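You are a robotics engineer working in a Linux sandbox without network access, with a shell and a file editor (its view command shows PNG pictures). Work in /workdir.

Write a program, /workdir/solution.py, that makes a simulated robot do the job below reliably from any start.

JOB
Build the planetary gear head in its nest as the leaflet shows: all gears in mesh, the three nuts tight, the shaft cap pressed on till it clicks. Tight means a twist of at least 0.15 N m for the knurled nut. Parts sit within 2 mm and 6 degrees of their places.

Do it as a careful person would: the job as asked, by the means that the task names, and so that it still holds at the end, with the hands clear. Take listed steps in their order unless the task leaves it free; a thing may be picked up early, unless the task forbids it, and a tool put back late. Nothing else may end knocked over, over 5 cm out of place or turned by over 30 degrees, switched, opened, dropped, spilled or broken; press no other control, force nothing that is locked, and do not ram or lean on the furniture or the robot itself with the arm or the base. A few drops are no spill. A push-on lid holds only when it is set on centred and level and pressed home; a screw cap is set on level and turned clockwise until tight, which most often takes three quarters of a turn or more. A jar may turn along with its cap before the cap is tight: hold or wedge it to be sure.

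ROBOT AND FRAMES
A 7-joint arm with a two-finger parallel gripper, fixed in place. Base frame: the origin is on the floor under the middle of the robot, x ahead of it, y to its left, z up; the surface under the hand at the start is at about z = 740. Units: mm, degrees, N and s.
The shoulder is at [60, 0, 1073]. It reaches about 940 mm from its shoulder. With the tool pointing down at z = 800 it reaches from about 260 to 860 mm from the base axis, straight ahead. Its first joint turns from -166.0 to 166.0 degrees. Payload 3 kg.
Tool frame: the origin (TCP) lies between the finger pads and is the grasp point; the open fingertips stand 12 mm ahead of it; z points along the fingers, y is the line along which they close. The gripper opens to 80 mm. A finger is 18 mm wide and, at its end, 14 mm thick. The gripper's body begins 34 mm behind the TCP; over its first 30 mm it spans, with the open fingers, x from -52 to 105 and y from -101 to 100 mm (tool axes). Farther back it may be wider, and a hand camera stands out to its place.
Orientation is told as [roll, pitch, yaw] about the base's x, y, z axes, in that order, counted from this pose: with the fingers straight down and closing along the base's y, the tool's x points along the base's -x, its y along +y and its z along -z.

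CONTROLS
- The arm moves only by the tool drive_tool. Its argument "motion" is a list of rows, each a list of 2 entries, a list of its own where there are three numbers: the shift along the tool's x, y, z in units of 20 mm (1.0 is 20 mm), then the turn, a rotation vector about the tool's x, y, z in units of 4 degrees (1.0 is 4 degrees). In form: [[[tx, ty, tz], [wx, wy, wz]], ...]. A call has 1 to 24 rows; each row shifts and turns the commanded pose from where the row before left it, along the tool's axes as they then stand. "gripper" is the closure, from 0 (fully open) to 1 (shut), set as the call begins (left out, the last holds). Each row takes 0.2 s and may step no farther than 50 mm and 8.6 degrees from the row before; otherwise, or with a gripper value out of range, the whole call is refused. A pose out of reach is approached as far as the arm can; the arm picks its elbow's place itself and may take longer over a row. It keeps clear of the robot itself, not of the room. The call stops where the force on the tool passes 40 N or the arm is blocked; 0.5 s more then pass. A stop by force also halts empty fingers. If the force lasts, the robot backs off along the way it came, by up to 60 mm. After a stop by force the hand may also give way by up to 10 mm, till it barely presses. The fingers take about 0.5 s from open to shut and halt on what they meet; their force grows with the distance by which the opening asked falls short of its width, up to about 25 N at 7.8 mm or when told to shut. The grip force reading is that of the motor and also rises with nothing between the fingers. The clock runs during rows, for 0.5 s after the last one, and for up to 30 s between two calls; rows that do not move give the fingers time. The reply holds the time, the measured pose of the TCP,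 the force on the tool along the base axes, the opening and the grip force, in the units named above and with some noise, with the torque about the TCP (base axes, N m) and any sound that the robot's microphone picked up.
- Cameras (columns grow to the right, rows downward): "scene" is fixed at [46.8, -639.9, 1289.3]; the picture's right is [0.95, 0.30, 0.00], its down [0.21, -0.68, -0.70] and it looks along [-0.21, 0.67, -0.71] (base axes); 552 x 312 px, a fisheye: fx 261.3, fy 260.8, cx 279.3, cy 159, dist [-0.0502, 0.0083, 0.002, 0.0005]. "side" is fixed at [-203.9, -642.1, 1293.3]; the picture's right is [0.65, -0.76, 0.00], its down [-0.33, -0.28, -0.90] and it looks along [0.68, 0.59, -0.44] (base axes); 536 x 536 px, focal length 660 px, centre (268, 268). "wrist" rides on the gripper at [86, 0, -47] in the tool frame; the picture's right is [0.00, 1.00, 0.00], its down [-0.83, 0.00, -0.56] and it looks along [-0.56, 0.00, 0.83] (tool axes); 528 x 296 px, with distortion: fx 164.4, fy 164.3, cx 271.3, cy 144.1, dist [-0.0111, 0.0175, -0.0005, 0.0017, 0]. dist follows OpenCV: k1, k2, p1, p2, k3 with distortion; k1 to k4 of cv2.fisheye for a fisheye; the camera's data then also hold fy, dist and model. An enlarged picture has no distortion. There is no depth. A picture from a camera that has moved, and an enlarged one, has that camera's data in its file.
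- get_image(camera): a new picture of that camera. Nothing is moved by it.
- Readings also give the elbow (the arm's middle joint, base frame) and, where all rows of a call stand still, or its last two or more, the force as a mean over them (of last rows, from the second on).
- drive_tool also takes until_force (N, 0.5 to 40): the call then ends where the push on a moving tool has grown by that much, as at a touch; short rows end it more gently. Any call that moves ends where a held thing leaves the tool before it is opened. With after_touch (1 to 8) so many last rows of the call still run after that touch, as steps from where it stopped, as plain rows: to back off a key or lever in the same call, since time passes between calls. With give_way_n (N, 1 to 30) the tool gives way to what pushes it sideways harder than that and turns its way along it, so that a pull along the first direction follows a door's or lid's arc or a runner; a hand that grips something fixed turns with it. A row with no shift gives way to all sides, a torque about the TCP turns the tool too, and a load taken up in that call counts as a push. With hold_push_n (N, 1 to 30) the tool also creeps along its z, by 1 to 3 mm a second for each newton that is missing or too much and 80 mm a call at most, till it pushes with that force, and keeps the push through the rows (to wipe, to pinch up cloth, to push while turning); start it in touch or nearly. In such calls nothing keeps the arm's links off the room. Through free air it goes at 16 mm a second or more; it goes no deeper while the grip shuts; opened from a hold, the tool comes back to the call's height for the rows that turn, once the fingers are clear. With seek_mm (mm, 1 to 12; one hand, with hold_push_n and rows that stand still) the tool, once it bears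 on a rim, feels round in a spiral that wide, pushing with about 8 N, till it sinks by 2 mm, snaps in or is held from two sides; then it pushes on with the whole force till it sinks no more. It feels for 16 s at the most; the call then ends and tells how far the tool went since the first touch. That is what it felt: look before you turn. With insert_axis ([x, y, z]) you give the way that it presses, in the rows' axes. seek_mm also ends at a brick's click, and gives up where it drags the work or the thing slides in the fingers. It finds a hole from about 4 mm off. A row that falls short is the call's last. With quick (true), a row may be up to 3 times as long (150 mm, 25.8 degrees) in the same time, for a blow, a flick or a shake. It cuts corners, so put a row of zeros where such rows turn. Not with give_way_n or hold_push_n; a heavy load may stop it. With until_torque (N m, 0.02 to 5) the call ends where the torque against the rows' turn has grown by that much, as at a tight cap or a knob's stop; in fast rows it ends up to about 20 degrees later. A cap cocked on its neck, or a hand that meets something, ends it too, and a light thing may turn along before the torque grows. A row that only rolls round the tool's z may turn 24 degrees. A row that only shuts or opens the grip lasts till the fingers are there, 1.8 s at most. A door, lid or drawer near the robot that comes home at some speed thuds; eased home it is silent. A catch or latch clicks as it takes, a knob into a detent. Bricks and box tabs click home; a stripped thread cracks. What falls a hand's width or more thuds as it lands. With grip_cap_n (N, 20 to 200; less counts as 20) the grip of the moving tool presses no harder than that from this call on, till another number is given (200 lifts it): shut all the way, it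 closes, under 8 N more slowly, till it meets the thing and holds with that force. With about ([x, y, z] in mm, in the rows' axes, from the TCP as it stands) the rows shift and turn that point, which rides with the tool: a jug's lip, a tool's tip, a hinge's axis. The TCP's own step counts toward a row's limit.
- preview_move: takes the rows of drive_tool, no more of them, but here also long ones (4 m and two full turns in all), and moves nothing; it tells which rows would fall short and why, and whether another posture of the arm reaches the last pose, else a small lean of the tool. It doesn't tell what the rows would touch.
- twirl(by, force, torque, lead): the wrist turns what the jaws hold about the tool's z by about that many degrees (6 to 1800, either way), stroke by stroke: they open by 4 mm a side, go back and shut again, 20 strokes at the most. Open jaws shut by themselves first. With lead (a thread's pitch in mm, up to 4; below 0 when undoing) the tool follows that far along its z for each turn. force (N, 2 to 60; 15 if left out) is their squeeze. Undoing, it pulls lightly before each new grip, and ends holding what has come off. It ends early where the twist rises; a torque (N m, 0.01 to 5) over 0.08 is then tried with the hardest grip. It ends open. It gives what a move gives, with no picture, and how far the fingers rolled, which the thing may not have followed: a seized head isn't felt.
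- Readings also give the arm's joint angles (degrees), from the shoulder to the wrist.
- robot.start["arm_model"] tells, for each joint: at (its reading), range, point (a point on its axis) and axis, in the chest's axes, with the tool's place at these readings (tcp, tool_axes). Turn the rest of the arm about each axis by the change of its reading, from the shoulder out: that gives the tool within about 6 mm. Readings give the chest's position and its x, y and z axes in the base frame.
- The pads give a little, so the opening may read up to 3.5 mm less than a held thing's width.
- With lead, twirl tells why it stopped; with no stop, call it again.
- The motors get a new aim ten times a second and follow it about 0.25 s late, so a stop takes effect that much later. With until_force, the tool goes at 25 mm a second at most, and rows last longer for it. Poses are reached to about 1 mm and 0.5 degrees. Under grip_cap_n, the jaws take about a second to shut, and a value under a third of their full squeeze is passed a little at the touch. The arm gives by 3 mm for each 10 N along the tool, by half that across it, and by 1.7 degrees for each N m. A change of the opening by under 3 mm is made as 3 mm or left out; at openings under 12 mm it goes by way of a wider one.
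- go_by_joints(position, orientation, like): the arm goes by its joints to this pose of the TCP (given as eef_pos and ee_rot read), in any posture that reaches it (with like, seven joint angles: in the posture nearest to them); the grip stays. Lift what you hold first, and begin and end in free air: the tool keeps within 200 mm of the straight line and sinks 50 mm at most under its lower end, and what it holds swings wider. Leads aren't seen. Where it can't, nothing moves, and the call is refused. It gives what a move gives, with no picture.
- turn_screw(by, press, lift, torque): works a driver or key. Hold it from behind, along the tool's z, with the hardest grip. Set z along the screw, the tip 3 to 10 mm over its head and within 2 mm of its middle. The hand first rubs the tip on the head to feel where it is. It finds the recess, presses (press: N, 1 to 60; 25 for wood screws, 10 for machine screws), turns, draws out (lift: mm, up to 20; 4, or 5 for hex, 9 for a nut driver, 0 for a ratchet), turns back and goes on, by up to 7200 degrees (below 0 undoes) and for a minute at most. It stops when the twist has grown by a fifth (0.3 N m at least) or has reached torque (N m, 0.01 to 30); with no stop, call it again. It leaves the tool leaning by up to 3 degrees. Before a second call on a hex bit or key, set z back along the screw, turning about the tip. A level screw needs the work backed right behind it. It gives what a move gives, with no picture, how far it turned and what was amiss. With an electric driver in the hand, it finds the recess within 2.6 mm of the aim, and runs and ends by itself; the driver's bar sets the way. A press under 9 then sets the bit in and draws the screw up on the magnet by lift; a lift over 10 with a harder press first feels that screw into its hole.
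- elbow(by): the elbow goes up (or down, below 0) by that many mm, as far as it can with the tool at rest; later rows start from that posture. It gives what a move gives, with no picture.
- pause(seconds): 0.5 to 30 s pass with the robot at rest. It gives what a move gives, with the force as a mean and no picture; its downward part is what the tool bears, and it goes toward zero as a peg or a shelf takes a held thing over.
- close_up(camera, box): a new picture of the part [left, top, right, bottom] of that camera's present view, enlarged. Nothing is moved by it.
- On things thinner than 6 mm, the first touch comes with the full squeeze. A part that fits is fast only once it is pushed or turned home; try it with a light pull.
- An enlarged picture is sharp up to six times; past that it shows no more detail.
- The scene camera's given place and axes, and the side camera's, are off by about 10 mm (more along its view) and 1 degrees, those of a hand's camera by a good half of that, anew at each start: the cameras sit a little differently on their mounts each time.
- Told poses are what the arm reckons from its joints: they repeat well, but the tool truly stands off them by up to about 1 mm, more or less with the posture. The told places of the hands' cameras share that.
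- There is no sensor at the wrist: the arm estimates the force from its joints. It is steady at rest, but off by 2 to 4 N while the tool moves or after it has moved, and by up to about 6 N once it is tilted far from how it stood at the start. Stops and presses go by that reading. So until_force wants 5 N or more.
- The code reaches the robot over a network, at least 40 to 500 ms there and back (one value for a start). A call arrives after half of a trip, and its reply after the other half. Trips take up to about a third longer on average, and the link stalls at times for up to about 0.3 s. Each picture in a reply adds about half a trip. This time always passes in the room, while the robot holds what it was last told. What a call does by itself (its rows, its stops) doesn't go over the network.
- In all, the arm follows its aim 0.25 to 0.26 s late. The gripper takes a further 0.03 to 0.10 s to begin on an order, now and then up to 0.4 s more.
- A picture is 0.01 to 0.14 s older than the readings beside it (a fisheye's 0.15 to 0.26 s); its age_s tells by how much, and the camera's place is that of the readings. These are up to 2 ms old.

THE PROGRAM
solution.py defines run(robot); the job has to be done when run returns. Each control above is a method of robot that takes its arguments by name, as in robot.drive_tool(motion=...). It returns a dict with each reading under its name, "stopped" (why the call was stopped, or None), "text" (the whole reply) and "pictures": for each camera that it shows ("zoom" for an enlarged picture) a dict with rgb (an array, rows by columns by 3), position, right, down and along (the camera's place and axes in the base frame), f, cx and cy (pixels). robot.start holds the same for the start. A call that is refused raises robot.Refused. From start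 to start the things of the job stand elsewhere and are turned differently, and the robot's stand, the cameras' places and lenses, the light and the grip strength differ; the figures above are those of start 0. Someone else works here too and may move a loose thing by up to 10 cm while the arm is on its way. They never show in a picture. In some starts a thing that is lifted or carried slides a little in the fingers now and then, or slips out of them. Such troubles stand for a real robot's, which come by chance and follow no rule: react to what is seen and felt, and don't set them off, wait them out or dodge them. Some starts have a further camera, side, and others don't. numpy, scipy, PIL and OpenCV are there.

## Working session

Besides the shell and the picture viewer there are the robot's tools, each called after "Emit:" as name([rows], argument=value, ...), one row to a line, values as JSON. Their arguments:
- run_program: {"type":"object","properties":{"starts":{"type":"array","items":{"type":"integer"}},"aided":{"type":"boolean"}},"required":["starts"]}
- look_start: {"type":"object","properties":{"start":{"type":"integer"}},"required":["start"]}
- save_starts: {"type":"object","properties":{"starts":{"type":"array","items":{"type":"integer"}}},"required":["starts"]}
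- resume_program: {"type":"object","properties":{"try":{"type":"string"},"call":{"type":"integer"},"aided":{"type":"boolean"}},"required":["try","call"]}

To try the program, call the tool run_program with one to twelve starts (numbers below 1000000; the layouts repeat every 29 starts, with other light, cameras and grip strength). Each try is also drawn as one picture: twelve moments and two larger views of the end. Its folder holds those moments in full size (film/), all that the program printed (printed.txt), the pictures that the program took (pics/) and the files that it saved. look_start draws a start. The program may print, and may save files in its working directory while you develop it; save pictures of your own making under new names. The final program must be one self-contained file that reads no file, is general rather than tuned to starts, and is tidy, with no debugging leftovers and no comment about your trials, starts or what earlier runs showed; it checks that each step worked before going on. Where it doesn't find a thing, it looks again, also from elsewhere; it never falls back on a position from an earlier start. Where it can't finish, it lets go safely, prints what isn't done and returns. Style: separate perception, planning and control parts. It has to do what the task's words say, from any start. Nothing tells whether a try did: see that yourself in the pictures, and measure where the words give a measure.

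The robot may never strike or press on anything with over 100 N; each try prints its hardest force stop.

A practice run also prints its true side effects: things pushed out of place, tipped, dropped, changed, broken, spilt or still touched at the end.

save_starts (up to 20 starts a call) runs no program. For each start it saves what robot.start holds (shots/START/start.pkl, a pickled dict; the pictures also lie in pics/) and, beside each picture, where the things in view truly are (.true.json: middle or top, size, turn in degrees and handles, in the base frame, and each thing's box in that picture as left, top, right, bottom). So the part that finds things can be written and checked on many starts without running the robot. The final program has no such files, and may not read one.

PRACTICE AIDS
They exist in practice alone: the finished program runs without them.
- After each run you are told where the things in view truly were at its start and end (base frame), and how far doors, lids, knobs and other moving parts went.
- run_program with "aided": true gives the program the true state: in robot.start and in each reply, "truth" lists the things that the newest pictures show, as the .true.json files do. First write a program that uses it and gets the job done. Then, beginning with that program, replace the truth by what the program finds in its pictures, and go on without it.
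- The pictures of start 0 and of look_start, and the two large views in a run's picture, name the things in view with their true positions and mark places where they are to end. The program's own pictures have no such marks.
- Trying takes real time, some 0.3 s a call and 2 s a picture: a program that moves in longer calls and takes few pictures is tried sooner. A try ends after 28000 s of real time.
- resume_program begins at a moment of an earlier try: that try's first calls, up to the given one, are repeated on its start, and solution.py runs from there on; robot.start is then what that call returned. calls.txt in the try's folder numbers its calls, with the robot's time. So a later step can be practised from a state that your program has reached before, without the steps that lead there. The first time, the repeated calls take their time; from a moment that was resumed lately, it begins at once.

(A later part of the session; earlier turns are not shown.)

```bash
cd /workdir && cat exp/f1.py; cat tools/lg.sh; for s in 189 218 147; do echo "=== $s"; bash tools/lg.sh 40 $s 'STEP' 200 | grep -v -E '^     tips|gripp=0\.' | cut -c1-220 | head -70; done
```

```text
def _flip(h,shape):
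    global best_release
    sc,b=h.scout,h.bench
    t,v=sc.look_closely(sc.find(shape),azimuth_of(sc.find(shape).middle))
    grips=rank_grips(t,[22],b) or rank_grips(t,[18],b)
    if not grips:
        h.take(t,[]); t,v=sc.look_closely(sc.find(shape),azimuth_of(sc.find(shape).middle)); grips=rank_grips(t,[22],b) or rank_grips(t,[18],b)
    g=grips[0][1]; h.hover(t,v,g); h.pick(t,g)
    keep=best_release; best_release=lambda load:Release(106,25,0)
    try: h.set_down()
    finally: best_release=keep
def _install2(s,step):
    _ctx['late']=True; h,b,sc=s.handler,s.bench,s.scout
    def attempt(name,fn):
        log('==== STEP',name,'call',s.arm.robot.n,'real %.0f'%(time.time()-_t0)); b.mishaps=[]
        for _ in range(3):
            try: fn(); return
            except Trouble as e:
                log('PRINT trouble',e); b.mishaps.append(s.arm.target)
                if s.arm.load: h.set_down()
                s.arm.rise_clear()
    def upright_again(shape):
        h.fetch(shape,[b.base@upright([0,0,60],y) for y in range(0,360,15)]); h.look_at_load(); h.set_down()
    def far_nut():
        for _ in range(4):
            t=max((t for t in b.loose if t.shape is NUT),key=lambda t:level_distance(t.middle,SHOULDER))
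            if level_distance(t.middle,SHOULDER)<800: return
            h.take(t,[])
    def hook(shape):
        for _ in range(2):
            t=sc.find(shape); r=sc.look_closely(t,azimuth_of(t.middle))
            if r: h.drag(r[0])
        t=sc.find(shape); sc.look_closely(t,azimuth_of(t.middle))
    if any(t.shape is OUTPUT_CARRIER and lies_tilted(t.frame) for t in b.loose):
        attempt('carrier',lambda:upright_again(OUTPUT_CARRIER))
    for shape in (INPUT_FLANGE,STAGE_CARRIER):
        attempt('flip '+shape.name,lambda:_flip(h,shape)); attempt('back '+shape.name,lambda:upright_again(shape))
    attempt('far nut',far_nut)
    attempt('hook',lambda:hook(CAP))
    raise Trouble('stop')
Builder.install=_install2
#!/bin/bash
# lg.sh RUN START 'from regex' nlines [all]
f=$(printf "/workdir/runs/%03d_start%s/out.txt" $1 $2)
if [ -n "$5" ]; then cat $f; else grep -v '^    \.' $f; fi | grep -v -E '^  shot' | sed -E 's/stopped in row ([0-9]+): the force on the tool changed by as much as was asked.*/TOUCH r\1/; s/ J3=-?[0-9] / /; s/ tilt 0.0//; s/\(the readings.*//' | grep -A$(( $4 - 1 )) -m1 -E "$3" | cut -c1-190
=== 189
==== STEP flip input flange call 70 real 252
> look_closely input flange [689.69 329.09 740.50] yaw 16.5 27.59
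  identify look_closely [692.52 330.58] -> input flange [689.47 328.64 740.50] yaw 18.3
> hover input flange [689.47 328.64 740.50] yaw 18.3 view grip(30.0, 0.0) lean 22 gap 10
  measure [689.43 328.69 740.55] yaw 18.3 moved [-0.04  0.05  0.05] score 0.49
  measure [687.35 327.93 757.84] yaw 17.9 tilt 180.0 moved [-2.09 -0.76 -0.31] score 0.18
> pick input flange [689.43 328.69 740.55] yaw 18.3 grip(30.0, 0.0) lean 22 gap 10
   #80 drive n4 until=8 t208 [688.0 327.0 764.3] [-0.1 -22.0 48.0] F[-2 0 2] w50.4 g0 J7=-54 
   #81 drive n1 gripp=1 t210 [687.9 327.1 764.4] [0.0 -22.0 48.0] F[-2 0 2] w39.4 g27 J7=-54 
  shut [ 7.13 -0.11 22.85] change [ 0.24 -0.11 -0.1 ] [ 0.06 -0.    0.16] score 0.56 
> set_down
  held input flange [ 6.92  0.32 22.57] change [-0.22  0.43 -0.28] [-0.02  0.19  0.18] score 0.51 
   #89 drive n6 until=6 t225 [581.4 65.5 806.9] [0.3 84.0 -51.0] F[4 -2 3] w39.4 g27 J3=-12 J7=23 
==== STEP back input flange call 92 real 298
  plan (grip(0.0, 0.0) lean 22 gap 4, False) heading 13
   #93 drive n1 gripp=0 t233 [618.5 19.5 828.9] [0.3 84.0 -51.1] F[3 -3 3] w80.0 g0 J3=-11 J7=29 
> look_closely input flange [572.43 77.18 758.10] yaw 12.9 tilt 180.0 12.89
  identify look_closely [575.6   77.87] -> input flange [572.88 145.02 740.50] yaw 89.9
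  plan (grip(330.0, 0.0) lean 0 gap 10, True) heading 60
> hover input flange [572.88 145.02 740.50] yaw 89.9 view grip(330.0, 0.0) lean 0 gap 10
  measure [572.91 145.10 740.40] yaw 87.9 moved [ 0.03  0.09 -0.1 ] score 0.59
> pick input flange [572.91 145.10 740.40] yaw 87.9 grip(330.0, 0.0) lean 0 gap 10
   #104 drive n4 until=8 t257 [572.2 144.9 761.5] [0.0 0.1 57.9] F[2 0 4] w49.9 g0 J7=-52 
   #105 drive n1 gripp=1 t258 [572.6 145.2 761.7] [-0.1 0.1 57.9] F[2 0 4] w39.7 g27 J7=-52 
  shut [-0.09  0.05 21.3 ] change [0.03 0.03 0.  ] [-0.    0.    0.06] score 0.60 
  held input flange [-0.21 -0.02 21.56] change [-0.12 -0.08  0.26] [-0.03  0.15 -0.01] score 0.63 
> set_down
  held input flange [-0.26  0.51 21.56] change [-0.05  0.53  0.  ] [ 0.02 -0.05  0.03] score 0.61 
   #113 drive n10 until=6 t270 [573.0 76.7 761.7] [-0.2 0.0 53.7] F[2 -2 2] w39.7 g27 J3=-11 J7=-57 TOUCH r10
==== STEP flip stage carrier call 115 real 339
> look_closely stage carrier [569.50 229.97 740.50] yaw 174.6 24.29
  identify look_closely [572.05 230.95] -> stage carrier [569.31 230.08 740.50] yaw 54.5
> hover stage carrier [569.31 230.08 740.50] yaw 54.5 view grip(300.0, 0.0) lean 22 gap 10
   #121 elbow n0 by=200 t288 [567.3 230.1 847.3] [-0.1 -22.0 -5.5] F[-1 0 2] w64.6 g0 J3=-32 J7=41 out of reach, approached as far as the arm can: row 1
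  measure [569.37 230.25 740.39] yaw 54.4 moved [ 0.06  0.17 -0.11] score 0.62
> pick stage carrier [569.37 230.25 740.39] yaw 54.4 grip(300.0, 0.0) lean 22 gap 10
   #125 drive n8 until=8 t294 [567.6 231.0 759.4] [-0.1 -22.0 -5.5] F[-1 -1 4] w64.6 g0 J3=-23 J7=42 
   #126 drive n1 gripp=1 t295 [567.5 231.0 759.5] [-0.1 -22.0 -5.4] F[-1 -1 4] w54.7 g27 J3=-23 J7=42 
  shut [ 5.01  0.34 18.58] change [-0.35  0.31  0.14] [0.04 0.   0.1 ] score 0.75 
> set_down
  held stage carrier [ 5.03  0.46 18.43] change [ 0.01  0.13 -0.16] [ 0.23 -0.05 -0.22] score 0.75 
   #133 drive n6 until=6 t309 [533.8 286.8 793.3] [-1.4 84.2 -44.9] F[3 -2 5] w54.7 g28 J7=30 the wrist leant on something, up to 12 N
==== STEP back stage carrier call 136 real 377
  plan (grip(120.0, 0.0) lean 22 gap 10, False) heading -4
> look_closely stage carrier [530.66 290.49 769.70] yaw -124.1 tilt 180.0 -4.10
  identify look_closely [533.34 290.15] -> stage carrier [545.14 273.27 769.70] yaw -157.0 tilt 180.0
  plan (grip(156.0, 0.0) lean 22 gap 10, False) heading -1
> hover stage carrier [545.14 273.27 769.70] yaw -157.0 tilt 180.0 view grip(156.0, 0.0) lean 22 gap 10
   #141 elbow n0 by=200 t331 [543.5 273.5 846.0] [0.0 -22.2 -1.3] F[-1 0 2] w64.8 g0 J3=-17 J7=71 out of reach, approached as far as the arm can: row 1
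  measure [545.16 273.31 769.52] yaw -160.8 tilt 180.0 moved [ 0.02  0.04 -0.18] score 0.76
> pick stage carrier [545.16 273.31 769.52] yaw -160.8 tilt 180.0 grip(156.0, 0.0) lean 22 gap 10
   #145 drive n8 until=8 t337 [542.9 273.8 759.2] [-0.2 -21.8 -4.2] F[0 1 4] w64.8 g0 J3=-25 J7=81 
   #146 drive n1 gripp=1 t339 [542.8 273.7 759.0] [-0.3 -21.7 -4.2] F[-1 1 4] w55.0 g27 J3=-25 J7=81 
  shut [-6.2   0.49 -8.86] change [-0.1   0.56  0.04] [0.06 0.   0.16] score 0.70 
> set_down
   #150 elbow n0 by=200 t348 [546.0 272.3 871.4] [-0.8 78.2 -60.6] F[3 -1 3] w55.0 g27 J3=20 J7=35 out of reach, approached as far as the arm can: row 1
  held stage carrier [-6.16  0.49 -8.96] change [ 0.04 -0.   -0.1 ] [-0.03  0.02 -0.04] score 0.70 
   #154 drive n6 until=6 t354 [547.0 271.5 790.0] [0.5 78.5 -59.5] F[1 -2 4] w54.6 g26 J3=18 J7=31 
  plan (grip(204.0, 0.0) lean 0 gap 10, True) heading 76
> look_closely stage carrier [545.31 275.56 740.50] yaw -128.0 75.95
  identify look_closely [546.03 278.24] -> stage carrier [560.03 248.56 740.50] yaw 160.8
  plan (grip(264.0, 0.0) lean 0 gap 10, True) heading 65
> hover stage carrier [560.03 248.56 740.50] yaw 160.8 view grip(264.0, 0.0) lean 0 gap 10
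  measure [560.11 248.57 740.60] yaw 160.9 moved [0.08 0.02 0.1 ] score 0.58
> pick stage carrier [560.11 248.57 740.60] yaw 160.9 grip(264.0, 0.0) lean 0 gap 10
   #166 drive n7 until=8 t383 [560.3 248.5 761.0] [0.1 -0.1 64.8] F[1 -1 4] w64.6 g0 J7=-30 
   #167 drive n1 gripp=1 t384 [560.4 248.4 761.1] [0.1 -0.2 64.8] F[1 -1 4] w55.4 g28 J7=-30 
  shut [-0.08 -0.02 20.5 ] change [-0.12  0.01  0.  ] [ 0.   -0.    0.13] score 0.76 
  held stage carrier [-0.07 -0.13 20.71] change [ 0.01 -0.11  0.21] [ 0.03 -0.22 -0.12] score 0.81 
> set_down
=== 218
==== STEP flip input flange call 70 real 240
> look_closely input flange [690.28 328.43 740.40] yaw 16.9 27.52
  identify look_closely [692.97 330.08] -> input flange [690.09 328.28 740.40] yaw 18.3
> hover input flange [690.09 328.28 740.40] yaw 18.3 view grip(30.0, 0.0) lean 22 gap 10
  measure [690.01 328.26 740.61] yaw 18.3 moved [-0.08 -0.01  0.21] score 0.61
> pick input flange [690.01 328.26 740.61] yaw 18.3 grip(30.0, 0.0) lean 22 gap 10
   #82 drive n4 until=8 t202 [689.2 326.8 765.4] [-0.2 -22.2 48.4] F[1 0 -1] w50.2 g0 J7=-50 
   #83 drive n1 gripp=1 t203 [689.0 326.8 765.2] [-0.2 -22.2 48.4] F[1 1 -1] w39.3 g28 J7=-50 
  shut [ 8.35 -0.24 23.15] change [ 0.69 -0.29 -0.28] [0.1  0.   0.24] score 0.55 
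> set_down
  held input flange [ 8.33  0.71 23.2 ] change [-0.01  0.95  0.05] [-0.08  0.06 -0.13] score 0.59 
   #91 drive n6 until=6 t217 [583.4 65.3 805.5] [3.9 83.4 -47.3] F[0 1 1] w39.3 g28 J7=24 
==== STEP back input flange call 94 real 285
  plan (grip(0.0, 0.0) lean 22 gap 4, False) heading 13
   #95 drive n1 gripp=0 t224 [620.5 19.0 830.0] [-0.4 83.3 -51.6] F[1 1 1] w79.9 g0 J7=30 
> look_closely input flange [574.17 77.80 758.00] yaw 13.4 tilt 180.0 13.37
  identify look_closely [577.28  78.75] -> input flange [569.48 144.64 740.40] yaw 109.2
  plan (grip(315.0, 0.0) lean 0 gap 10, True) heading 64
> hover input flange [569.48 144.64 740.40] yaw 109.2 view grip(315.0, 0.0) lean 0 gap 10
  measure [569.43 144.65 740.40] yaw 109.2 moved [-0.05  0.01 -0.  ] score 0.68
> pick input flange [569.43 144.65 740.40] yaw 109.2 grip(315.0, 0.0) lean 0 gap 10
   #106 drive n4 until=8 t246 [569.8 144.9 761.9] [-0.3 -0.2 64.0] F[0 0 0] w50.2 g0 J7=-53 
   #107 drive n1 gripp=1 t248 [569.8 144.9 761.9] [-0.2 -0.3 64.0] F[-1 0 0] w39.3 g28 J7=-53 
  shut [ 0.19 -0.14 21.5 ] change [-0.31 -0.19  0.  ] [0.  0.  0.4] score 0.62 
  held input flange [ 0.36 -0.23 21.54] change [ 0.16 -0.09  0.04] [-0.08 -0.05 -0.13] score 0.70 
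> set_down
  held input flange [ 0.26  0.09 21.31] change [-0.09  0.32 -0.23] [ 0.05  0.01 -0.21] score 0.67 
   #115 drive n10 until=6 t259 [574.8 78.5 762.1] [-0.2 -0.2 53.2] F[1 0 1] w39.3 g28 J7=-52 TOUCH r8
==== STEP flip stage carrier call 117 real 323
> look_closely stage carrier [569.97 229.43 740.40] yaw 174.4 24.22
  identify look_closely [572.33 230.85] -> stage carrier [569.62 229.41 740.40] yaw 174.5
> hover stage carrier [569.62 229.41 740.40] yaw 174.5 view grip(180.0, 0.0) lean 22 gap 10
   #123 elbow n0 by=200 t275 [568.7 229.6 847.0] [0.0 -22.2 -5.6] F[0 0 0] w65.3 g0 J3=-28 J7=52 out of reach, approached as far as the arm can: row 1
  measure [568.01 227.67 739.23] yaw 174.8 moved [-1.61 -1.74 -1.17] score 0.06
  measure [569.54 229.28 768.58] yaw 174.8 tilt 180.0 moved [1.52 1.61 0.15] score 0.03
! hover the stage carrier is not where it was just now
PRINT trouble the stage carrier is not where it was just now
> look_closely stage carrier [569.62 229.41 740.40] yaw 174.5 24.23
  identify look_closely [572.06 230.91] -> None
> survey fn [569.62 229.41 755.  ] (320.00)
   #130 drive n1 gripp=0 t287 [625.1 254.7 843.6] [0.1 0.0 24.3] F[0 1 1] w79.9 g0 J7=2 
  patches 1
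  identify scan [637.5  227.32] -> stage carrier [632.97 226.51 740.40] yaw 54.1
Traceback (most recent call last):
  File "solution.py", line 2786, in run
    try: _run(Spy(robot))
         ~~~~^^^^^^^^^^^^
  File "solution.py", line 2671, in run
    builder.install(step)
    ~~~~~~~~~~~~~~~^^^^^^
  File "solution.py", line 2827, in _install2
    attempt('flip '+shape.name,lambda:_flip(h,shape)); attempt('back '+shape.name,lambda:upright_again(shape))
    ~~~~~~~^^^^^^^^^^^^^^^^^^^^^^^^^^^^^^^^^^^^^^^^^^
  File "solution.py", line 2807, in attempt
    try: fn(); return
         ~~^^
  File "solution.py", line 2827, in <lambda>
    attempt('flip '+shape.name,lambda:_flip(h,shape)); attempt('back '+shape.name,lambda:upright_again(shape))
                                      ~~~~~^^^^^^^^^
  File "solution.py", line 2794, in _flip
    t,v=sc.look_closely(sc.find(shape),azimuth_of(sc.find(shape).middle))
    ^^^
TypeError: cannot unpack non-iterable NoneType object

END real 359 cpu 120
=== 147
==== STEP carrier call 64 real 235
  plan (grip(180.0, 0.0) lean 0 gap 10, False) heading -36
> look_closely output carrier [513.88 76.40 745.21] yaw 48.8 tilt 63.8 -35.99
  identify look_closely [494.6   89.64] -> output carrier [513.77 76.51 745.38] yaw 48.6 tilt 63.9
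  plan (grip(180.0, 0.0) lean 0 gap 10, False) heading -36
> hover output carrier [513.77 76.51 745.38] yaw 48.6 tilt 63.9 view grip(180.0, 0.0) lean 0 gap 10
  measure [513.78 76.48 745.72] yaw 48.7 tilt 64.1 moved [ 0.01 -0.03  0.34] score 0.79
> pick output carrier [513.78 76.48 745.72] yaw 48.7 tilt 64.1 grip(180.0, 0.0) lean 0 gap 10
   #73 drive n10 until=8 t194 [478.1 103.0 770.3] [0.0 -0.1 -36.0] F[0 -1 0] w64.5 g0 J7=41 
   #74 drive n1 gripp=1 t196 [478.2 103.1 770.3] [0.0 0.0 -36.0] F[-1 -1 0] w55.2 g33 J7=41 
  shut [-44.6   -0.36  24.58] change [-0.17 -0.38  0.  ] [-0.    0.    0.34] score 0.74 
> set_down
  held output carrier [-45.38   0.41  25.19] change [-0.78  0.78  0.61] [-0.13  0.12 -0.2 ] score 0.80 
   #81 drive n10 until=6 t209 [474.1 242.4 792.3] [0.4 63.7 30.6] F[0 0 2] w55.2 g33 J7=1 TOUCH r9
  plan (grip(324.0, -2.0) lean 0 gap 10, True) heading 72
> look_closely output carrier [471.59 241.52 740.90] yaw 108.1 72.07
  identify look_closely [474.23 246.88] -> output carrier [471.86 241.73 740.90] yaw 108.0
  plan (grip(324.0, -2.0) lean 0 gap 10, True) heading 72
> hover output carrier [471.86 241.73 740.90] yaw 108.0 view grip(324.0, -2.0) lean 0 gap 10
  measure [471.92 241.73 740.80] yaw 108.0 moved [ 0.06  0.01 -0.1 ] score 0.72
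> pick output carrier [471.92 241.73 740.80] yaw 108.0 grip(324.0, -2.0) lean 0 gap 10
   #93 drive n7 until=8 t240 [472.7 240.3 793.3] [-0.1 -0.1 72.2] F[-1 0 1] w65.1 g0 J7=-36 
   #94 drive n1 gripp=1 t241 [472.7 240.2 793.4] [-0.1 -0.2 72.0] F[0 -1 1] w54.7 g33 J7=-36 
  shut [-1.39  0.39 52.6 ] change [-0.36  0.31  0.  ] [-0.   -0.   -0.52] score 0.76 
  held output carrier [-1.6   0.4  52.49] change [-0.21  0.   -0.11] [-0.2  -0.16  0.14] score 0.80 
> set_down
  held output carrier [-1.41  0.44 52.61] change [0.19 0.05 0.12] [-0.02 -0.05 -0.03] score 0.79 
   #102 drive n10 until=6 t252 [471.9 239.3 793.2] [-0.5 -0.2 75.0] F[0 0 0] w54.7 g33 J7=-38 TOUCH r9
==== STEP flip input flange call 104 real 322
> look_closely input flange [619.52 -293.13 740.90] yaw 57.1 -27.65
  identify look_closely [ 622.27 -294.89] -> input flange [619.73 -293.45 740.90] yaw 57.2
> hover input flange [619.73 -293.45 740.90] yaw 57.2 view grip(270.0, 0.0) lean 22 gap 10
  measure [619.70 -293.34 741.06] yaw 57.1 moved [-0.03  0.11  0.16] score 0.59
> pick input flange [619.70 -293.34 741.06] yaw 57.1 grip(270.0, 0.0) lean 22 gap 10
   #114 drive n4 until=8 t276 [618.6 -292.2 764.8] [0.1 -22.0 -33.0] F[2 0 1] w49.7 g0 J7=-12 
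   #115 drive n1 gripp=1 t277 [618.5 -292.2 764.8] [0.1 -22.0 -33.0] F[2 0 2] w39.3 g34 J7=-12 
  shut [ 7.76  0.13 22.47] change [ 0.38  0.16 -0.15] [ 0.04 -0.    0.1 ] score 0.65 
> set_down
  held input flange [ 7.51 -0.4  22.19] change [-0.25 -0.54 -0.28] [-0.05  0.28  0.21] score 0.48 
   #123 drive n6 until=6 t292 [503.8 -411.7 805.7] [1.8 83.8 -114.9] F[0 0 -2] w39.3 g33 J7=35 
==== STEP back input flange call 126 real 363
  plan (grip(240.0, 0.0) lean 22 gap 4, False) heading 33
   #127 drive n1 gripp=0 t299 [476.8 -465.2 830.7] [1.7 83.8 -114.9] F[0 0 -1] w79.9 g0 J7=41 
> look_closely input flange [509.90 -398.63 758.50] yaw 153.3 tilt 180.0 33.33
  identify look_closely [ 512.76 -397.18] -> input flange [513.97 -382.51 778.91] yaw -49.6 tilt 90.5
  plan (grip(0.0, 0.0) lean -62 gap 4, False) heading 41
> hover input flange [513.97 -382.51 778.91] yaw -49.6 tilt 90.5 view grip(0.0, 0.0) lean -62 gap 4
   #133 elbow n0 by=200 t316 [519.4 -375.7 863.4] [-27.2 59.1 16.8] F[-1 -1 0] w79.9 g0 J3=-23 J7=-28 out of reach, approached as far as the arm can: row 1
  measure [514.51 -382.64 778.32] yaw -48.9 tilt 90.8 moved [ 0.54 -0.13 -0.58] score 0.38
> pick input flange [514.51 -382.64 778.32] yaw -48.9 tilt 90.8 grip(0.0, 0.0) lean -62 gap 4
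   #140 drive n20 until=8 t329 [519.7 -377.0 780.5] [-25.0 59.4 19.7] F[-2 0 2] w79.9 g0 J3=-22 J7=-25 
   #141 drive n1 gripp=1 t330 [519.9 -376.9 780.5] [-25.0 59.4 19.8] F[-1 0 2] w75.3 g33 J3=-22 J7=-25 
  shut [1.49 0.4  7.42] change [-0.21  0.39 -0.57] [-0.61  0.15  0.33] score 0.29 
> set_down
  held input flange [1.13 0.7  6.39] change [-0.36  0.31 -1.03] [-0.5  -2.06  2.11] score 0.40 
   #148 drive n10 until=6 t343 [507.0 -400.3 762.7] [-1.8 -15.0 5.6] F[0 0 1] w75.3 g33 J3=10 J7=-70 TOUCH r3
   #149 drive n1 gripp=0 t344 [507.0 -400.3 762.7] [-1.8 -15.0 5.6] F[0 -1 1] w79.9 g0 J3=10 J7=-70 
  plan (grip(60.0, 0.0) lean 0 gap 10, True) heading 2
> look_closely input flange [509.36 -399.67 740.90] yaw -57.7 2.35
  identify look_closely [ 512.67 -399.82] -> input flange [504.93 -399.46 758.50] yaw -175.1 tilt 180.0
  plan (grip(180.0, 0.0) lean 22 gap 4, False) heading 5
> hover input flange [504.93 -399.46 758.50] yaw -175.1 tilt 180.0 view grip(180.0, 0.0) lean 22 gap 4
   #155 drive n1 gripp=0 t356 [544.6 -397.9 844.2] [0.2 -0.2 2.4] F[1 0 0] w79.9 g0 J7=-45 
  measure [504.87 -399.45 758.67] yaw -175.1 tilt 180.0 moved [-0.06  0.01  0.17] score 0.52
  measure [505.54 -399.38 742.78] yaw -174.8 moved [0.67 0.08 1.7 ] score 0.08
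> pick input flange [504.87 -399.45 758.67] yaw -175.1 tilt 180.0 grip(180.0, 0.0) lean 22 gap 4
   #163 drive n5 until=8 t369 [503.5 -400.1 758.3] [0.3 -22.1 5.0] F[0 0 1] w79.9 g0 J3=20 J7=-85 
   #164 drive n1 gripp=1 t370 [503.5 -399.6 758.3] [0.3 -22.1 5.0] F[0 0 1] w75.5 g33 J3=20 J7=-85 
  shut [-1.4   0.31  0.17] change [ 0.01  0.29 -0.  ] [ 0.02 -0.    0.05] score 0.56 
> set_down
```

```bash
cd /workdir && for s in 147; do echo "=== $s"; bash tools/lg.sh 40 $s 'STEP' 400 | grep -v -E '^     tips|gripp=0\.' | cut -c1-200 | sed -n 70,170p; done; echo; bash tools/lg.sh 40 189 'STEP' 400 | grep -v -E '^     tips|gripp=0\.' | cut -c1-200 | sed -n 70,110p; ls runs/040_start189
```

```text
=== 147
> set_down
  held input flange [-2.18 -0.25  0.24] change [-0.78 -0.56  0.07] [-0.09 -0.05 -0.22] score 0.58 
   #172 drive n6 until=6 t386 [504.7 -406.9 799.2] [-1.1 86.1 -132.9] F[1 0 -1] w75.5 g32 J3=11 J7=34 
   #173 drive n1 gripp=0 t387 [504.7 -407.0 799.4] [-5.9 85.8 -137.7] F[1 -2 0] w79.9 g0 J3=11 J7=34 
  plan (grip(135.0, 0.0) lean 0 gap 10, True) heading 3
> look_closely input flange [510.12 -400.40 740.90] yaw -131.6 3.44
  identify look_closely [ 513.36 -400.42] -> input flange [498.00 -418.50 740.90] yaw 111.0
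  plan (grip(255.0, 0.0) lean 0 gap 10, True) heading 6
> hover input flange [498.00 -418.50 740.90] yaw 111.0 view grip(255.0, 0.0) lean 0 gap 10
  measure [497.94 -418.48 741.29] yaw 111.0 moved [-0.06  0.02  0.39] score 0.63
> pick input flange [497.94 -418.48 741.29] yaw 111.0 grip(255.0, 0.0) lean 0 gap 10
   #185 drive n4 until=8 t414 [498.1 -418.9 762.5] [0.1 0.0 5.9] F[0 -1 -1] w50.0 g0 J7=-48 
   #186 drive n1 gripp=1 t416 [498.0 -418.9 762.5] [0.1 0.0 5.9] F[0 -1 -1] w39.3 g33 J7=-48 
  shut [ 0.19  0.1  21.21] change [0.17 0.13 0.  ] [ 0. -0.  0.] score 0.59 
  held input flange [ 0.17  0.37 21.46] change [-0.02  0.27  0.24] [ 0.04 -0.02  0.01] score 0.66 
> set_down
  held input flange [ 0.1   0.21 21.22] change [-0.07 -0.16 -0.23] [ 0.01 -0.11 -0.08] score 0.64 
   #194 drive n10 until=6 t427 [510.9 -421.2 762.6] [0.0 -0.1 2.1] F[0 0 1] w39.3 g33 J7=-43 TOUCH r9
==== STEP flip stage carrier call 196 real 475
> look_closely stage carrier [426.99 -135.91 740.90] yaw 115.6 -20.32
  identify look_closely [ 429.53 -137.23] -> stage carrier [427.10 -136.36 740.90] yaw 115.7
> hover stage carrier [427.10 -136.36 740.90] yaw 115.7 view grip(324.0, 0.0) lean 22 gap 10
  measure [427.19 -136.41 740.49] yaw 115.6 moved [ 0.09 -0.05 -0.41] score 0.78
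> pick stage carrier [427.19 -136.41 740.49] yaw 115.6 grip(324.0, 0.0) lean 22 gap 10
   #205 drive n8 until=8 t451 [427.2 -138.8 760.7] [0.0 -22.0 79.7] F[0 -1 -1] w65.4 g0 J3=20 J7=-144 
   #206 drive n1 gripp=1 t452 [427.1 -138.7 760.7] [0.0 -22.0 79.7] F[-1 -1 0] w55.2 g33 J3=20 J7=-144 
  shut [ 5.13 -0.05 19.73] change [-0.34 -0.05  0.14] [0.09 0.   0.22] score 0.71 
> set_down
  held stage carrier [ 5.19 -0.56 19.35] change [ 0.07 -0.51 -0.38] [ 0.04  0.06 -0.1 ] score 0.78 
   #215 drive n6 until=6 t470 [309.6 -425.7 795.1] [-1.4 84.0 -105.6] F[0 0 -4] w55.2 g33 J3=-10 J7=18 
==== STEP back stage carrier call 218 real 513
  plan (grip(84.0, 0.0) lean 22 gap 10, False) heading -89
> look_closely stage carrier [310.49 -419.99 770.10] yaw -173.1 tilt 180.0 -89.07
  identify look_closely [ 310.05 -422.79] -> stage carrier [293.21 -449.55 770.10] yaw 160.0 tilt 180.0
  plan (grip(96.0, 0.0) lean 22 gap 10, False) heading -104
> hover stage carrier [293.21 -449.55 770.10] yaw 160.0 tilt 180.0 view grip(96.0, 0.0) lean 22 gap 10
   #223 elbow n0 by=200 t492 [293.8 -448.1 847.6] [0.1 -22.1 -104.1] F[0 -1 0] w65.2 g0 J3=-14 J7=94 out of reach, approached as far as the arm can: row 1
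  measure [292.88 -448.29 770.06] yaw 159.5 tilt 180.0 moved [-0.33  1.26 -0.04] score 0.62
> pick stage carrier [292.88 -448.29 770.06] yaw 159.5 tilt 180.0 grip(96.0, 0.0) lean 22 gap 10
   #227 drive n8 until=8 t498 [293.5 -446.0 759.5] [0.1 -22.1 -104.6] F[2 -1 2] w65.2 g0 J3=-23 J7=118 
   #228 drive n1 gripp=1 t500 [293.5 -445.8 759.5] [0.1 -22.1 -104.6] F[2 -1 3] w54.5 g33 J3=-23 J7=118 
  shut [-7.39 -1.06 -8.4 ] change [-1.04 -1.08  0.42] [ 1.24 -0.01  3.06] score 0.50 
> set_down
  held stage carrier [-7.04 -0.74 -8.43] change [ 0.35  0.32 -0.03] [ 0.06 -0.54 -0.25] score 0.55 
   #236 drive n6 until=6 t514 [314.7 -439.7 791.1] [-0.4 78.2 -15.8] F[-2 0 -1] w54.5 g34 J7=-20 
  plan (grip(84.0, 0.0) lean 0 gap 10, True) heading -20
> look_closely stage carrier [309.96 -439.23 740.90] yaw -103.6 -19.62
  identify look_closely [ 312.46 -440.69] -> stage carrier [340.45 -446.72 770.10] yaw -151.0 tilt 180.0
  plan (grip(72.0, 0.0) lean 22 gap 10, False) heading -79
> hover stage carrier [340.45 -446.72 770.10] yaw -151.0 tilt 180.0 view grip(72.0, 0.0) lean 22 gap 10
  measure [339.64 -446.60 770.17] yaw -151.0 tilt 180.0 moved [-0.82  0.12  0.07] score 0.53
  measure [339.72 -446.54 740.87] yaw -150.7 moved [ 0.08  0.06 -0.1 ] score 0.40
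> pick stage carrier [339.64 -446.60 770.17] yaw -151.0 tilt 180.0 grip(72.0, 0.0) lean 22 gap 10
   #248 drive n8 until=8 t542 [339.5 -444.5 758.4] [0.2 -21.7 -79.1] F[0 1 0] w64.5 g0 J3=-27 J7=57 
   #249 drive n1 gripp=1 t544 [339.5 -444.4 758.5] [0.2 -21.7 -79.1] F[0 1 0] w55.0 g33 J3=-27 J7=57 
  shut [-6.98 -0.49 -9.79] change [-0.63 -0.54  0.25] [ 0.69 -0.01  1.72] score 0.45 
> set_down
  held stage carrier [-7.24 -0.04 -9.89] change [-0.26  0.45 -0.1 ] [ 0.1   0.33 -0.54] score 0.36 
   #256 drive n6 until=6 t557 [333.6 -439.3 790.6] [-2.3 78.1 -1.0] F[-1 0 -1] w55.0 g34 J3=-12 J7=-28 
  plan (grip(72.0, 0.0) lean 0 gap 10, True) heading -19
> look_closely stage carrier [330.41 -439.55 740.90] yaw -91.3 -19.28
  identify look_closely [ 332.95 -441.  ] -> stage carrier [367.68 -453.99 770.10] yaw 109.0 tilt 180.0
  plan (grip(180.0, 0.0) lean 22 gap 10, False) heading -71
> hover stage carrier [367.68 -453.99 770.10] yaw 109.0 tilt 180.0 view grip(180.0, 0.0) lean 22 gap 10
  measure [367.73 -453.95 770.03] yaw 109.0 tilt 180.0 moved [ 0.05  0.04 -0.07] score 0.64
> pick stage carrier [367.73 -453.95 770.03] yaw 109.0 tilt 180.0 grip(180.0, 0.0) lean 22 gap 10
   #267 drive n8 until=8 t583 [367.4 -451.9 758.9] [0.1 -21.8 -71.0] F[-2 0 1] w65.0 g0 J3=-12 J7=16 
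   #268 drive n1 gripp=1 t585 [367.3 -451.8 758.9] [0.2 -21.9 -71.0] F[-1 0 1] w54.9 g32 J3=-12 J7=16 
  shut [-5.93 -0.43 -9.61] change [ 0.24 -0.47 -0.1 ] [-0.4   0.   -0.99] score 0.52 
> set_down
   #273 elbow n0 by=200 t595 [371.7 -456.7 885.1] [-0.1 78.3 48.6] F[0 -1 -1] w54.9 g33 J3=-15 J7=-30 out of reach, approached as far as the arm can: row 1
  held stage carrier [-6.06  0.14 -9.97] change [-0.13  0.56 -0.36] [ 0.08 -0.04 -0.26] score 0.51 
   #277 drive n6 until=6 t602 [372.6 -456.9 790.5] [0.1 77.9 49.1] F[-1 0 -1] w54.9 g33 J3=-14 J7=-24 
  plan (grip(312.0, 0.0) lean 0 gap 10, True) heading -6
> look_closely stage carrier [370.36 -459.41 740.90] yaw 41.8 -6.22
  identify look_closely [ 373.14 -460.16] -> stage carrier [384.50 -434.06 740.90] yaw 123.5
  plan (grip(228.0, 0.0) lean 0 gap 10, True) heading -9
> hover stage carrier [384.50 -434.06 740.90] yaw 123.5 view grip(228.0, 0.0) lean 0 gap 10
  measure [384.49 -434.08 741.04] yaw 123.5 moved [-0.02 -0.02  0.14] score 0.82
> pick stage carrier [384.49 -434.08 741.04] yaw 123.5 grip(228.0, 0.0) lean 0 gap 10
   #288 drive n7 until=8 t627 [384.8 -434.0 761.7] [0.2 -0.2 -8.3] F[0 -2 -2] w65.0 g0 J7=-43 
   #289 drive n1 gripp=1 t629 [384.5 -434.1 761.7] [0.2 -0.2 -8.3] F[0 -1 -2] w55.0 g33 J7=-43 
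  shut [ 0.21  0.28 20.66] change [0.13 0.33 0.  ] [-0.    0.   -0.03] score 0.85 
  held stage carrier [ 0.2   0.14 20.34] change [-0.01 -0.13 -0.32] [ 0.03 -0.14  0.02] score 0.81 
> set_down
  held stage carrier [ 0.26  0.25 20.32] change [ 0.06  0.11 -0.02] [ 0.02 -0.06 -0.13] score 0.84 
   #297 drive n10 until=6 t640 [370.7 -460.4 761.4] [0.6 0.0 -10.9] F[0 0 1] w55.0 g33 J7=-45 TOUCH r9
==== STEP far nut call 299 real 661
==== STEP hook call 299 real 661
> look_closely shaft cap [644.25 -395.00 740.90] yaw -0.0 -34.06
  identify look_closely [ 644.19 -395.25] -> shaft cap [643.64 -394.86 740.90] yaw -0.0
> drag shaft cap [643.64 -394.86 740.90] yaw -0.0
   #303 drive n1 gripp=1 t652 [679.7 -467.3 844.9] [0.4 0.1 -63.9] F[-1 -1 -1] w0.0 g23 J7=24 
   #306 drive n14 until=6 t662 [663.4 -410.2 758.9] [0.1 -0.2 10.8] F[-2 -1 1] w0.0 g23 J7=-41 
> look_closely shaft cap [609.16 -365.93 740.90] yaw -0.0 -33.68
  identify look_closely [ 609.24 -366.2 ] -> shaft cap [611.87 -388.88 740.90] yaw -0.0
> drag shaft cap [611.87 -388.88 740.90] yaw -0.0
   #314 drive n14 until=6 t682 [631.3 -404.9 758.7] [0.0 -0.1 10.0] F[2 0 1] w0.0 g23 J7=-42 
> look_closely shaft cap [577.40 -359.96 740.90] yaw -0.0 -34.83
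  identify look_closely [ 577.44 -360.21] -> shaft cap [580.06 -381.53 740.90] yaw -0.0
PRINT Stopped: stop. Not built in: output flange, bearing, output carrier, tall ring gear, steel planet gear, steel planet gear, steel planet gear, stage carrier, short ring gear, nylon plan

> set_down
  held stage carrier [-0.23  0.04 20.65] change [-0.15  0.16 -0.07] [-0.05  0.01 -0.03] score 0.79 
   #175 drive n10 until=6 t396 [559.4 261.4 761.1] [0.1 -0.1 72.8] F[1 -2 5] w55.4 g26 J3=11 J7=-35 TOUCH r9
==== STEP far nut call 177 real 449
  plan (None, False) None
> look_closely knurled nut [801.54 461.16 740.50] yaw -0.0 31.88
   #179 elbow n0 by=200 t416 [733.4 417.2 893.2] [-0.4 -0.1 -148.3] F[0 0 2] w65.3 g0 J3=23 J7=-173 out of reach, approached as far as the arm can: row 1
  identify look_closely [801.43 461.11] -> knurled nut [801.52 460.38 740.50] yaw -0.0
  plan (grip(256.0, 0.0) lean -57 gap 10, False) heading -104
> hover knurled nut [801.52 460.38 740.50] yaw -0.0 view grip(256.0, 0.0) lean -57 gap 10
  measure [801.48 460.30 741.30] yaw -0.0 moved [-0.04 -0.08  0.8 ] score 0.54
  measure [801.48 460.24 757.46] yaw -0.0 tilt 180.0 moved [ 0.01 -0.06  0.16] score 0.47
> pick knurled nut [801.48 460.30 741.30] yaw -0.0 grip(256.0, 0.0) lean -57 gap 10
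   #189 drive n4 until=8 t449 [800.0 453.3 762.8] [0.4 56.9 -103.5] F[-1 -1 4] w30.2 g0 J3=12 J7=79 
   #190 drive n1 gripp=1 t450 [800.0 453.2 762.7] [0.4 56.9 -103.5] F[-1 -1 4] w18.6 g27 J3=12 J7=79 
  shut [-13.98   0.85  17.74] change [-0.02  0.89 -0.02] [-0. -0. -0.] score 0.65 
> set_down
  held knurled nut [-14.02   0.32  17.68] change [-0.04 -0.53 -0.06] [0.01 0.   0.  ] score 0.34 
   #198 drive n10 until=6 t473 [219.8 439.1 762.5] [0.4 57.0 85.0] F[1 -2 2] w18.6 g27 J7=-2 TOUCH r8
==== STEP hook call 200 real 522
> look_closely shaft cap [645.38 402.56 740.50] yaw -0.0 34.52
  identify look_closely [646.39 403.13] -> shaft cap [645.85 402.63 740.50] yaw -0.0
> drag shaft cap [645.85 402.63 740.50] yaw -0.0
   #204 drive n1 gripp=1 t485 [694.3 437.3 844.8] [-0.1 -0.1 34.5] F[1 1 3] w0.0 g21 J7=0 
   #207 drive n14 until=6 t494 [663.7 418.1 759.5] [-0.3 0.1 79.5] F[1 0 2] w0.0 g21 J7=-40 
> look_closely shaft cap [611.38 373.70 740.50] yaw -0.0 34.13
  identify look_closely [611.54 373.75] -> shaft cap [632.05 370.77 740.50] yaw -0.0
> drag shaft cap [632.05 370.77 740.50] yaw -0.0
   #215 drive n14 until=6 t514 [649.1 385.8 758.9] [0.0 0.1 77.9] F[0 -1 2] w0.0 g21 J7=-40 
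> look_closely shaft cap [597.58 341.84 740.50] yaw -0.0 32.45
  identify look_closely [597.69 341.83] -> shaft cap [618.44 338.62 740.50] yaw -0.0
PRINT Stopped: stop. Not built in: output flange, bearing, output carrier, tall ring gear, steel planet gear, steel planet gear, steel planet gear, stage carrier, short ring gear, nylon plan
END real 563 cpu 151
calls.txt
film
film.png
out.txt
pics
printed.txt
rec.pkl
s001.jpg
s002.jpg
s003.jpg
s004.jpg
s005.jpg
s006.jpg
s007.jpg
s008.jpg
s009.jpg
s010.jpg
s011.jpg
s012.jpg
s013.jpg
s014.jpg
s015.jpg
s016.jpg
s017.jpg
s018.jpg
s019.jpg
s020.jpg
s021.jpg
s022.jpg
s023.jpg
s024.jpg
s025.jpg
s026.jpg
s027.jpg
s028.jpg
s029.jpg
s030.jpg
s031.jpg
s032.jpg
s033.jpg
s034.jpg
s035.jpg
solution.py
```

```bash
cd /workdir && ls runs/040_start189/film runs/040_start160/film; cat runs/040_start189/printed.txt | tail -30 | cut -c1-250; grep -n -E "leant|pinion" runs/040_start160/out.txt runs/040_start189/out.txt | cut -c1-260 | head -20
```

```text
runs/040_start160/film:
00_0s.png
01_36s.png
02_54s.png
03_100s.png
04_138s.png
05_179s.png
06_214s.png
07_273s.png
08_327s.png
09_409s.png
10_493s.png
11_583s.png

runs/040_start189/film:
00_0s.png
01_27s.png
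02_44s.png
03_82s.png
04_124s.png
05_158s.png
06_192s.png
07_245s.png
08_305s.png
09_379s.png
10_452s.png
11_535s.png
runs/040_start160/out.txt:55:  identify scan [698.86 164.5 ] -> input pinion [704.09 166.86 740.00] yaw -0.0 tilt 0.0
runs/040_start160/out.txt:232:   #170 drive n4  t365 [522.3 274.1 808.5] [2.8 83.9 -25.9] F[1 2 -4] w55.0 g26 J3=13 J7=33 the wrist leant on something, up to 26 N | stopped in row 3: the arm was blocked; the commanded pose is now the measured one
runs/040_start160/out.txt:233:   #171 drive n6 until=6 t367 [525.2 275.5 806.3] [6.2 83.3 -22.5] F[1 3 -4] w55.0 g26 J3=13 J7=33 the wrist leant on something, up to 25 N
runs/040_start160/out.txt:235:   #172 drive n1 gripp=0.188 t367 [525.1 275.6 806.6] [7.7 83.4 -21.0] F[1 3 -3] w64.7 g0 J3=13 J7=32 the wrist leant on something, up to 26 N
runs/040_start160/out.txt:236:   #173 drive n12  t370 [574.8 245.7 806.6] [3.7 84.0 -25.0] F[1 2 -3] w64.7 g0 J3=13 J7=38 the wrist leant on something, up to 26 N
runs/040_start160/out.txt:383:PRINT Stopped: stop. Not built in: output flange, bearing, output carrier, tall ring gear, steel planet gear, steel planet gear, steel planet gear, stage carrier, short ring gear, nylon planet gear, nylon planet gear, nylon planet
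runs/040_start189/out.txt:53:  identify scan [699.2  164.07] -> input pinion [704.14 167.34 740.00] yaw -0.0 tilt 0.0
runs/040_start189/out.txt:170:   #133 drive n6 until=6 t309 [533.8 286.8 793.3] [-1.4 84.2 -44.9] F[3 -2 5] w54.7 g28 J3=5 J7=30 the wrist leant on something, up to 12 N
runs/040_start189/out.txt:172:   #134 drive n1 gripp=0.188 t309 [534.1 286.6 793.6] [-1.2 84.2 -44.6] F[3 -2 5] w64.8 g0 J3=5 J7=30 the wrist leant on something, up to 24 N | stopped in row 1: the arm was blocked (hand on something outside); the commanded pose
runs/040_start189/out.txt:312:PRINT Stopped: stop. Not built in: output flange, bearing, output carrier, tall ring gear, steel planet gear, steel planet gear, steel planet gear, stage carrier, short ring gear, nylon planet gear, nylon planet gear, nylon planet
```

```bash
cd /workdir && cat src/15_bench.py; grep -rn "leant" runs/03[6-9]*/out.txt | cut -c1-260 | head
```

```text
# ======================================================================================
# The bench: what is known to stand where
# ======================================================================================

FAR = 30.0
LEAFLET_LEAN, LEAFLET_HEIGHT, LEAFLET_DEPTH = 25.0, 285.0, 230.0
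WALL_BEHIND_NEST, WALL_HEIGHT = 520.0, 520.0
TABLE_FRONT, TABLE_HALF_WIDTH = 205.0, 640.0
BLOCK_MARGIN = 8.0


class Block:
    """A convex solid that stands on the table, given by its faces: outward normal and offset."""

    def __init__(self, frame, faces):
        faces = np.array(faces, float)
        self.normals = faces[:, :3] @ frame[:3, :3].T
        self.offsets = faces[:, 3] + self.normals @ frame[:3, 3]

    def gap(self, points):
        return float((points @ self.normals.T - self.offsets).max(1).min())

    def headroom(self, points, margin):
        outside = points @ self.normals.T - self.offsets - margin
        roofs = self.normals[:, 2] > 0.1
        over = outside[np.all(outside[:, ~roofs] < 0, 1)]
        return float((over[:, roofs] / self.normals[roofs, 2]).max(1).min(initial=FAR))

    def hides(self, points, eye, margin):
        rates = (points - eye) @ self.normals.T
        shares = (self.offsets + margin - self.normals @ eye) / np.where(np.abs(rates) < 1e-6, 1e-6, rates)
        enters, leaves = np.where(rates < 0, shares, 0).max(-1), np.where(rates >= 0, shares, 1).min(-1)
        return enters < np.minimum(leaves, 1)


def leaflet_block(foot, half_width):
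    """The leaflet on its stand; `foot` is the middle of its front edge, with x pointing back."""
    lean = np.radians(LEAFLET_LEAN)
    return Block(foot, [(-np.cos(lean), 0, np.sin(lean), 0), (0, 0, 1, LEAFLET_HEIGHT), (1, 0, 0, LEAFLET_DEPTH),
                        (0, 1, 0, half_width), (0, -1, 0, half_width)])


def wall_block(nest):
    return Block(nest, [(-1, 0, 0, -WALL_BEHIND_NEST), (0, 0, 1, WALL_HEIGHT)])


def columns_of(things):
    """The things as upright tubes that stand on the table: x, y, top, bore radius, radius."""
    columns = []
    for thing in things:
        slope = np.sin(np.radians(tilt_of(thing.frame)))
        for x, y, bottom, top, bore, radius in thing.shape.solids:
            if slope < 0.1:
                ends = transform(thing.frame, [[x, y, bottom], [x, y, top]])
                columns.append((*ends[1, :2], ends[:, 2].max() + slope * radius, bore if bore > 10 else -FAR, radius))
                continue
            rim = max(radius - 6, 0) * direction(np.arange(0, 360, 15 if radius > 6 else 360))
            for z in np.linspace(top, bottom, 2 + int((top - bottom) / 6)):
                columns += [(*point[:2], point[2] + slope * min(radius, 6), -FAR, min(radius, 6))
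                            for point in transform(thing.frame, np.concatenate([rim, rim / 2]) + [x, y, z])]
    return np.array(columns).reshape(-1, 5)


class Obstacles:
    """Measures how far points are from things and blocks. Nothing can be passed from below."""

    def __init__(self, things, blocks=(), block_margin=BLOCK_MARGIN):
        self.columns, self.blocks, self.block_margin = columns_of(things), blocks, block_margin

    def offsets(self, points):
        """For the points and the columns near each other: the gaps sideways and upwards."""
        points = points[points[:, 2] < self.columns[:, 2].max(initial=0) + FAR]
        low, high = points[:, :2].min(0, initial=1e4) - FAR, points[:, :2].max(0, initial=-1e4) + FAR
        middles, radii = self.columns[:, :2], self.columns[:, 4:]
        x, y, top, bore, radius = self.columns[np.all((middles + radii > low) & (middles - radii < high), 1)].T
        out = np.hypot(points[:, :1] - x, points[:, 1:2] - y)
        return np.maximum(out - radius, bore - out), points[:, 2:] - top

    def gap(self, points):
        aside, above = self.offsets(points)
        gaps = np.where((aside > 0) & (above > 0), np.hypot(aside, above), np.maximum(aside, above))
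        return min([float(gaps.min(initial=FAR))] + [block.gap(points) - self.block_margin for block in self.blocks])

    def headroom(self, points, margin):
        """How far the points can sink till they meet something that is within the margin sideways."""
        aside, above = self.offsets(points)
        return min([float(above[aside < margin].min(initial=FAR))]
                   + [block.headroom(points, margin + self.block_margin) for block in self.blocks])


@dataclass
class Bench:
    table: float = 740.0
    nest: np.ndarray = None
    blocks: list = field(default_factory=list)
    fixed: list = field(default_factory=list)    # the nest, the holder and the parts built in
    loose: list = field(default_factory=list)    # the parts seen lying about
    wanted: list = field(default_factory=list)   # the shapes of all parts not yet built in
    mishaps: list = field(default_factory=list)  # tool poses at which the present step has gone wrong

    @property
    def base(self):
        """The frame of the gear head, at the foot of its output flange."""
        return raised(self.nest, NEST_TOP)

    @property
    def loose_top(self):
        """No loose part reaches above this, wherever it has been moved."""
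        return self.table + max([shape.height for shape in self.wanted] + [20.0]) + 6

    def spans(self, points):
        """Whether the points lie over the table."""
        local = transform(inverse(self.nest), points)
        return (local[..., 0] > -TABLE_FRONT) & (np.abs(local[..., 1]) < TABLE_HALF_WIDTH)

    def neighbours(self, thing):
        """The other things that are near enough to hide a part of it."""
        return [other for other in self.fixed + self.loose
                if other is not thing and level_distance(other.middle, thing.middle) < 90 + other.shape.radius]

    def mishaps_at(self, tool):
        """How often it has gone wrong with the hand at about that pose, or straight above it."""
        return sum(level_distance(tool[:3, 3], other[:3, 3]) < 25
                   and np.linalg.norm(rotation_vector(tool[:3, :3].T @ other[:3, :3])) < 14 for other in self.mishaps)

    def obstacles(self, without=None, cramped=False):
        things = [thing for thing in self.fixed + self.loose if thing is not without]
        return Obstacles(things, self.blocks, 0.0 if cramped else BLOCK_MARGIN)
```

```bash
cd /workdir && cat tools/chains.py tools/benches.py tools/ed.py; cat tools/allgrips2.py | head -40
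```

```text
_n=__name__; __name__='x'
exec(open('/workdir/tools/allgrips.py').read()); __name__=_n
def chain(b,shape,rest,place,yaw=20):
    b.loose=[Thing(shape,resting_pose(shape,rest,yaw,place))]; out=[str(rest)]
    for _ in range(5):
        t=b.loose[0]; h=H(b)
        if tilt_of(t.frame)<10: return ' '.join(out)
        g,ready=h.plan_grip(t,[])
        if not g: return ' '.join(out)+' NOGRIP'
        tool=g.tool_for(t); L=load_of(t,tool); b.loose=[]
        sd=plan_set_down(L,best_release(L),tool,b); st=L.at(sd); r=shape.falls_to(tilt_of(st.frame))
        yaw=bearing_of(st.frame[:3,2]) if 0<r<180 else yaw_of(st.frame)
        b.loose=[Thing(shape,resting_pose(shape,r,yaw,np.array([*st.middle[:2],b.table])))]
        out.append('[lean %d, down %d at tilt %d +%d] %d'%(g.lean,lean_of(sd),tilt_of(st.frame),st.floor-b.table,r))
    return ' '.join(out)+' STUCK'
if __name__=='__main__':
  b=bench_of(best[26][1]); place=transform(b.nest,[0,-220,0])
  if 180 not in STAGE_CARRIER.rests: STAGE_CARRIER.rests+=(180,)
  for s in dict.fromkeys(st.shape for st in STEPS):
    tips=[t for t in range(1,181) if s.falls_to(t)!=s.falls_to(t-1)]
    for rest in s.rests[1:]:
        print(s.name,tips,chain(b,s,rest,place),flush=True)
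exec(open('/workdir/tools/dev.py').read())
best={}
for d in sorted(glob.glob('/workdir/runs/0*_start*')):
    run,s=int(d.split('/')[-1][:3]),int(d.split('start')[-1])
    if not os.path.exists(d+'/rec.pkl'): continue
    last=None
    try:
        with open(d+'/rec.pkl','rb') as f:
            while True:
                try: tag,shot,views,extra,b=pickle.load(f)
                except EOFError: break
                if len(b['wanted'])<19: break
                if tag in('cal','scan','identify') and (last is None or len(b['loose'])>len(last['loose'])): last=b
    except Exception as e: continue
    if last and (s%29 not in best or len(last['loose'])>=len(best[s%29][1]['loose'])): best[s%29]=((run,s),last)
pickle.dump(best,open('/workdir/tools/benches.pkl','wb'))
print({k:(v[0],len(v[1]['loose'])) for k,v in sorted(best.items())})
def sub(p,a,b):
    p='/workdir/src/'+p if '/' not in p else p
    s=open(p).read(); assert s.count(a)==1,(p,a[:70],s.count(a)); open(p,'w').write(s.replace(a,b))
def between(p,a,b,new):
    p='/workdir/src/'+p if '/' not in p else p
    s=open(p).read(); assert s.count(a)==1,(p,a,s.count(a)); i=s.index(a); j=s.index(b,i) if b else len(s); open(p,'w').write(s[:i]+new+s[j:])
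_n=__name__; __name__='x'
exec(open('/workdir/tools/allgrips.py').read()); __name__=_n
W=pickle.load(open('/workdir/tools/leaflets.pkl','rb'))
from multiprocessing import Pool
def job(k):
    b=bench_of(best[k][1]); out=[]; t0=time.time()
    if k in W: b.blocks=[b.blocks[0],leaflet_block(*W[k])]
    if k==8: b.loose=[Thing(OUTPUT_CARRIER,resting_pose(OUTPUT_CARRIER,64,-37,np.array([*t.middle[:2],b.table]))) if t.shape is OUTPUT_CARRIER else t for t in b.loose]
    try: simulate(b,out)
    except Trouble as e: out.append('TROUBLE %s'%e)
    return '%d (%.0fs) %s'%(k,time.time()-t0,'; '.join(out))
with Pool(2) as p:
    for o in p.imap(job,[int(a) for a in sys.argv[1:]] or sorted(best)): print(o,flush=True)
```

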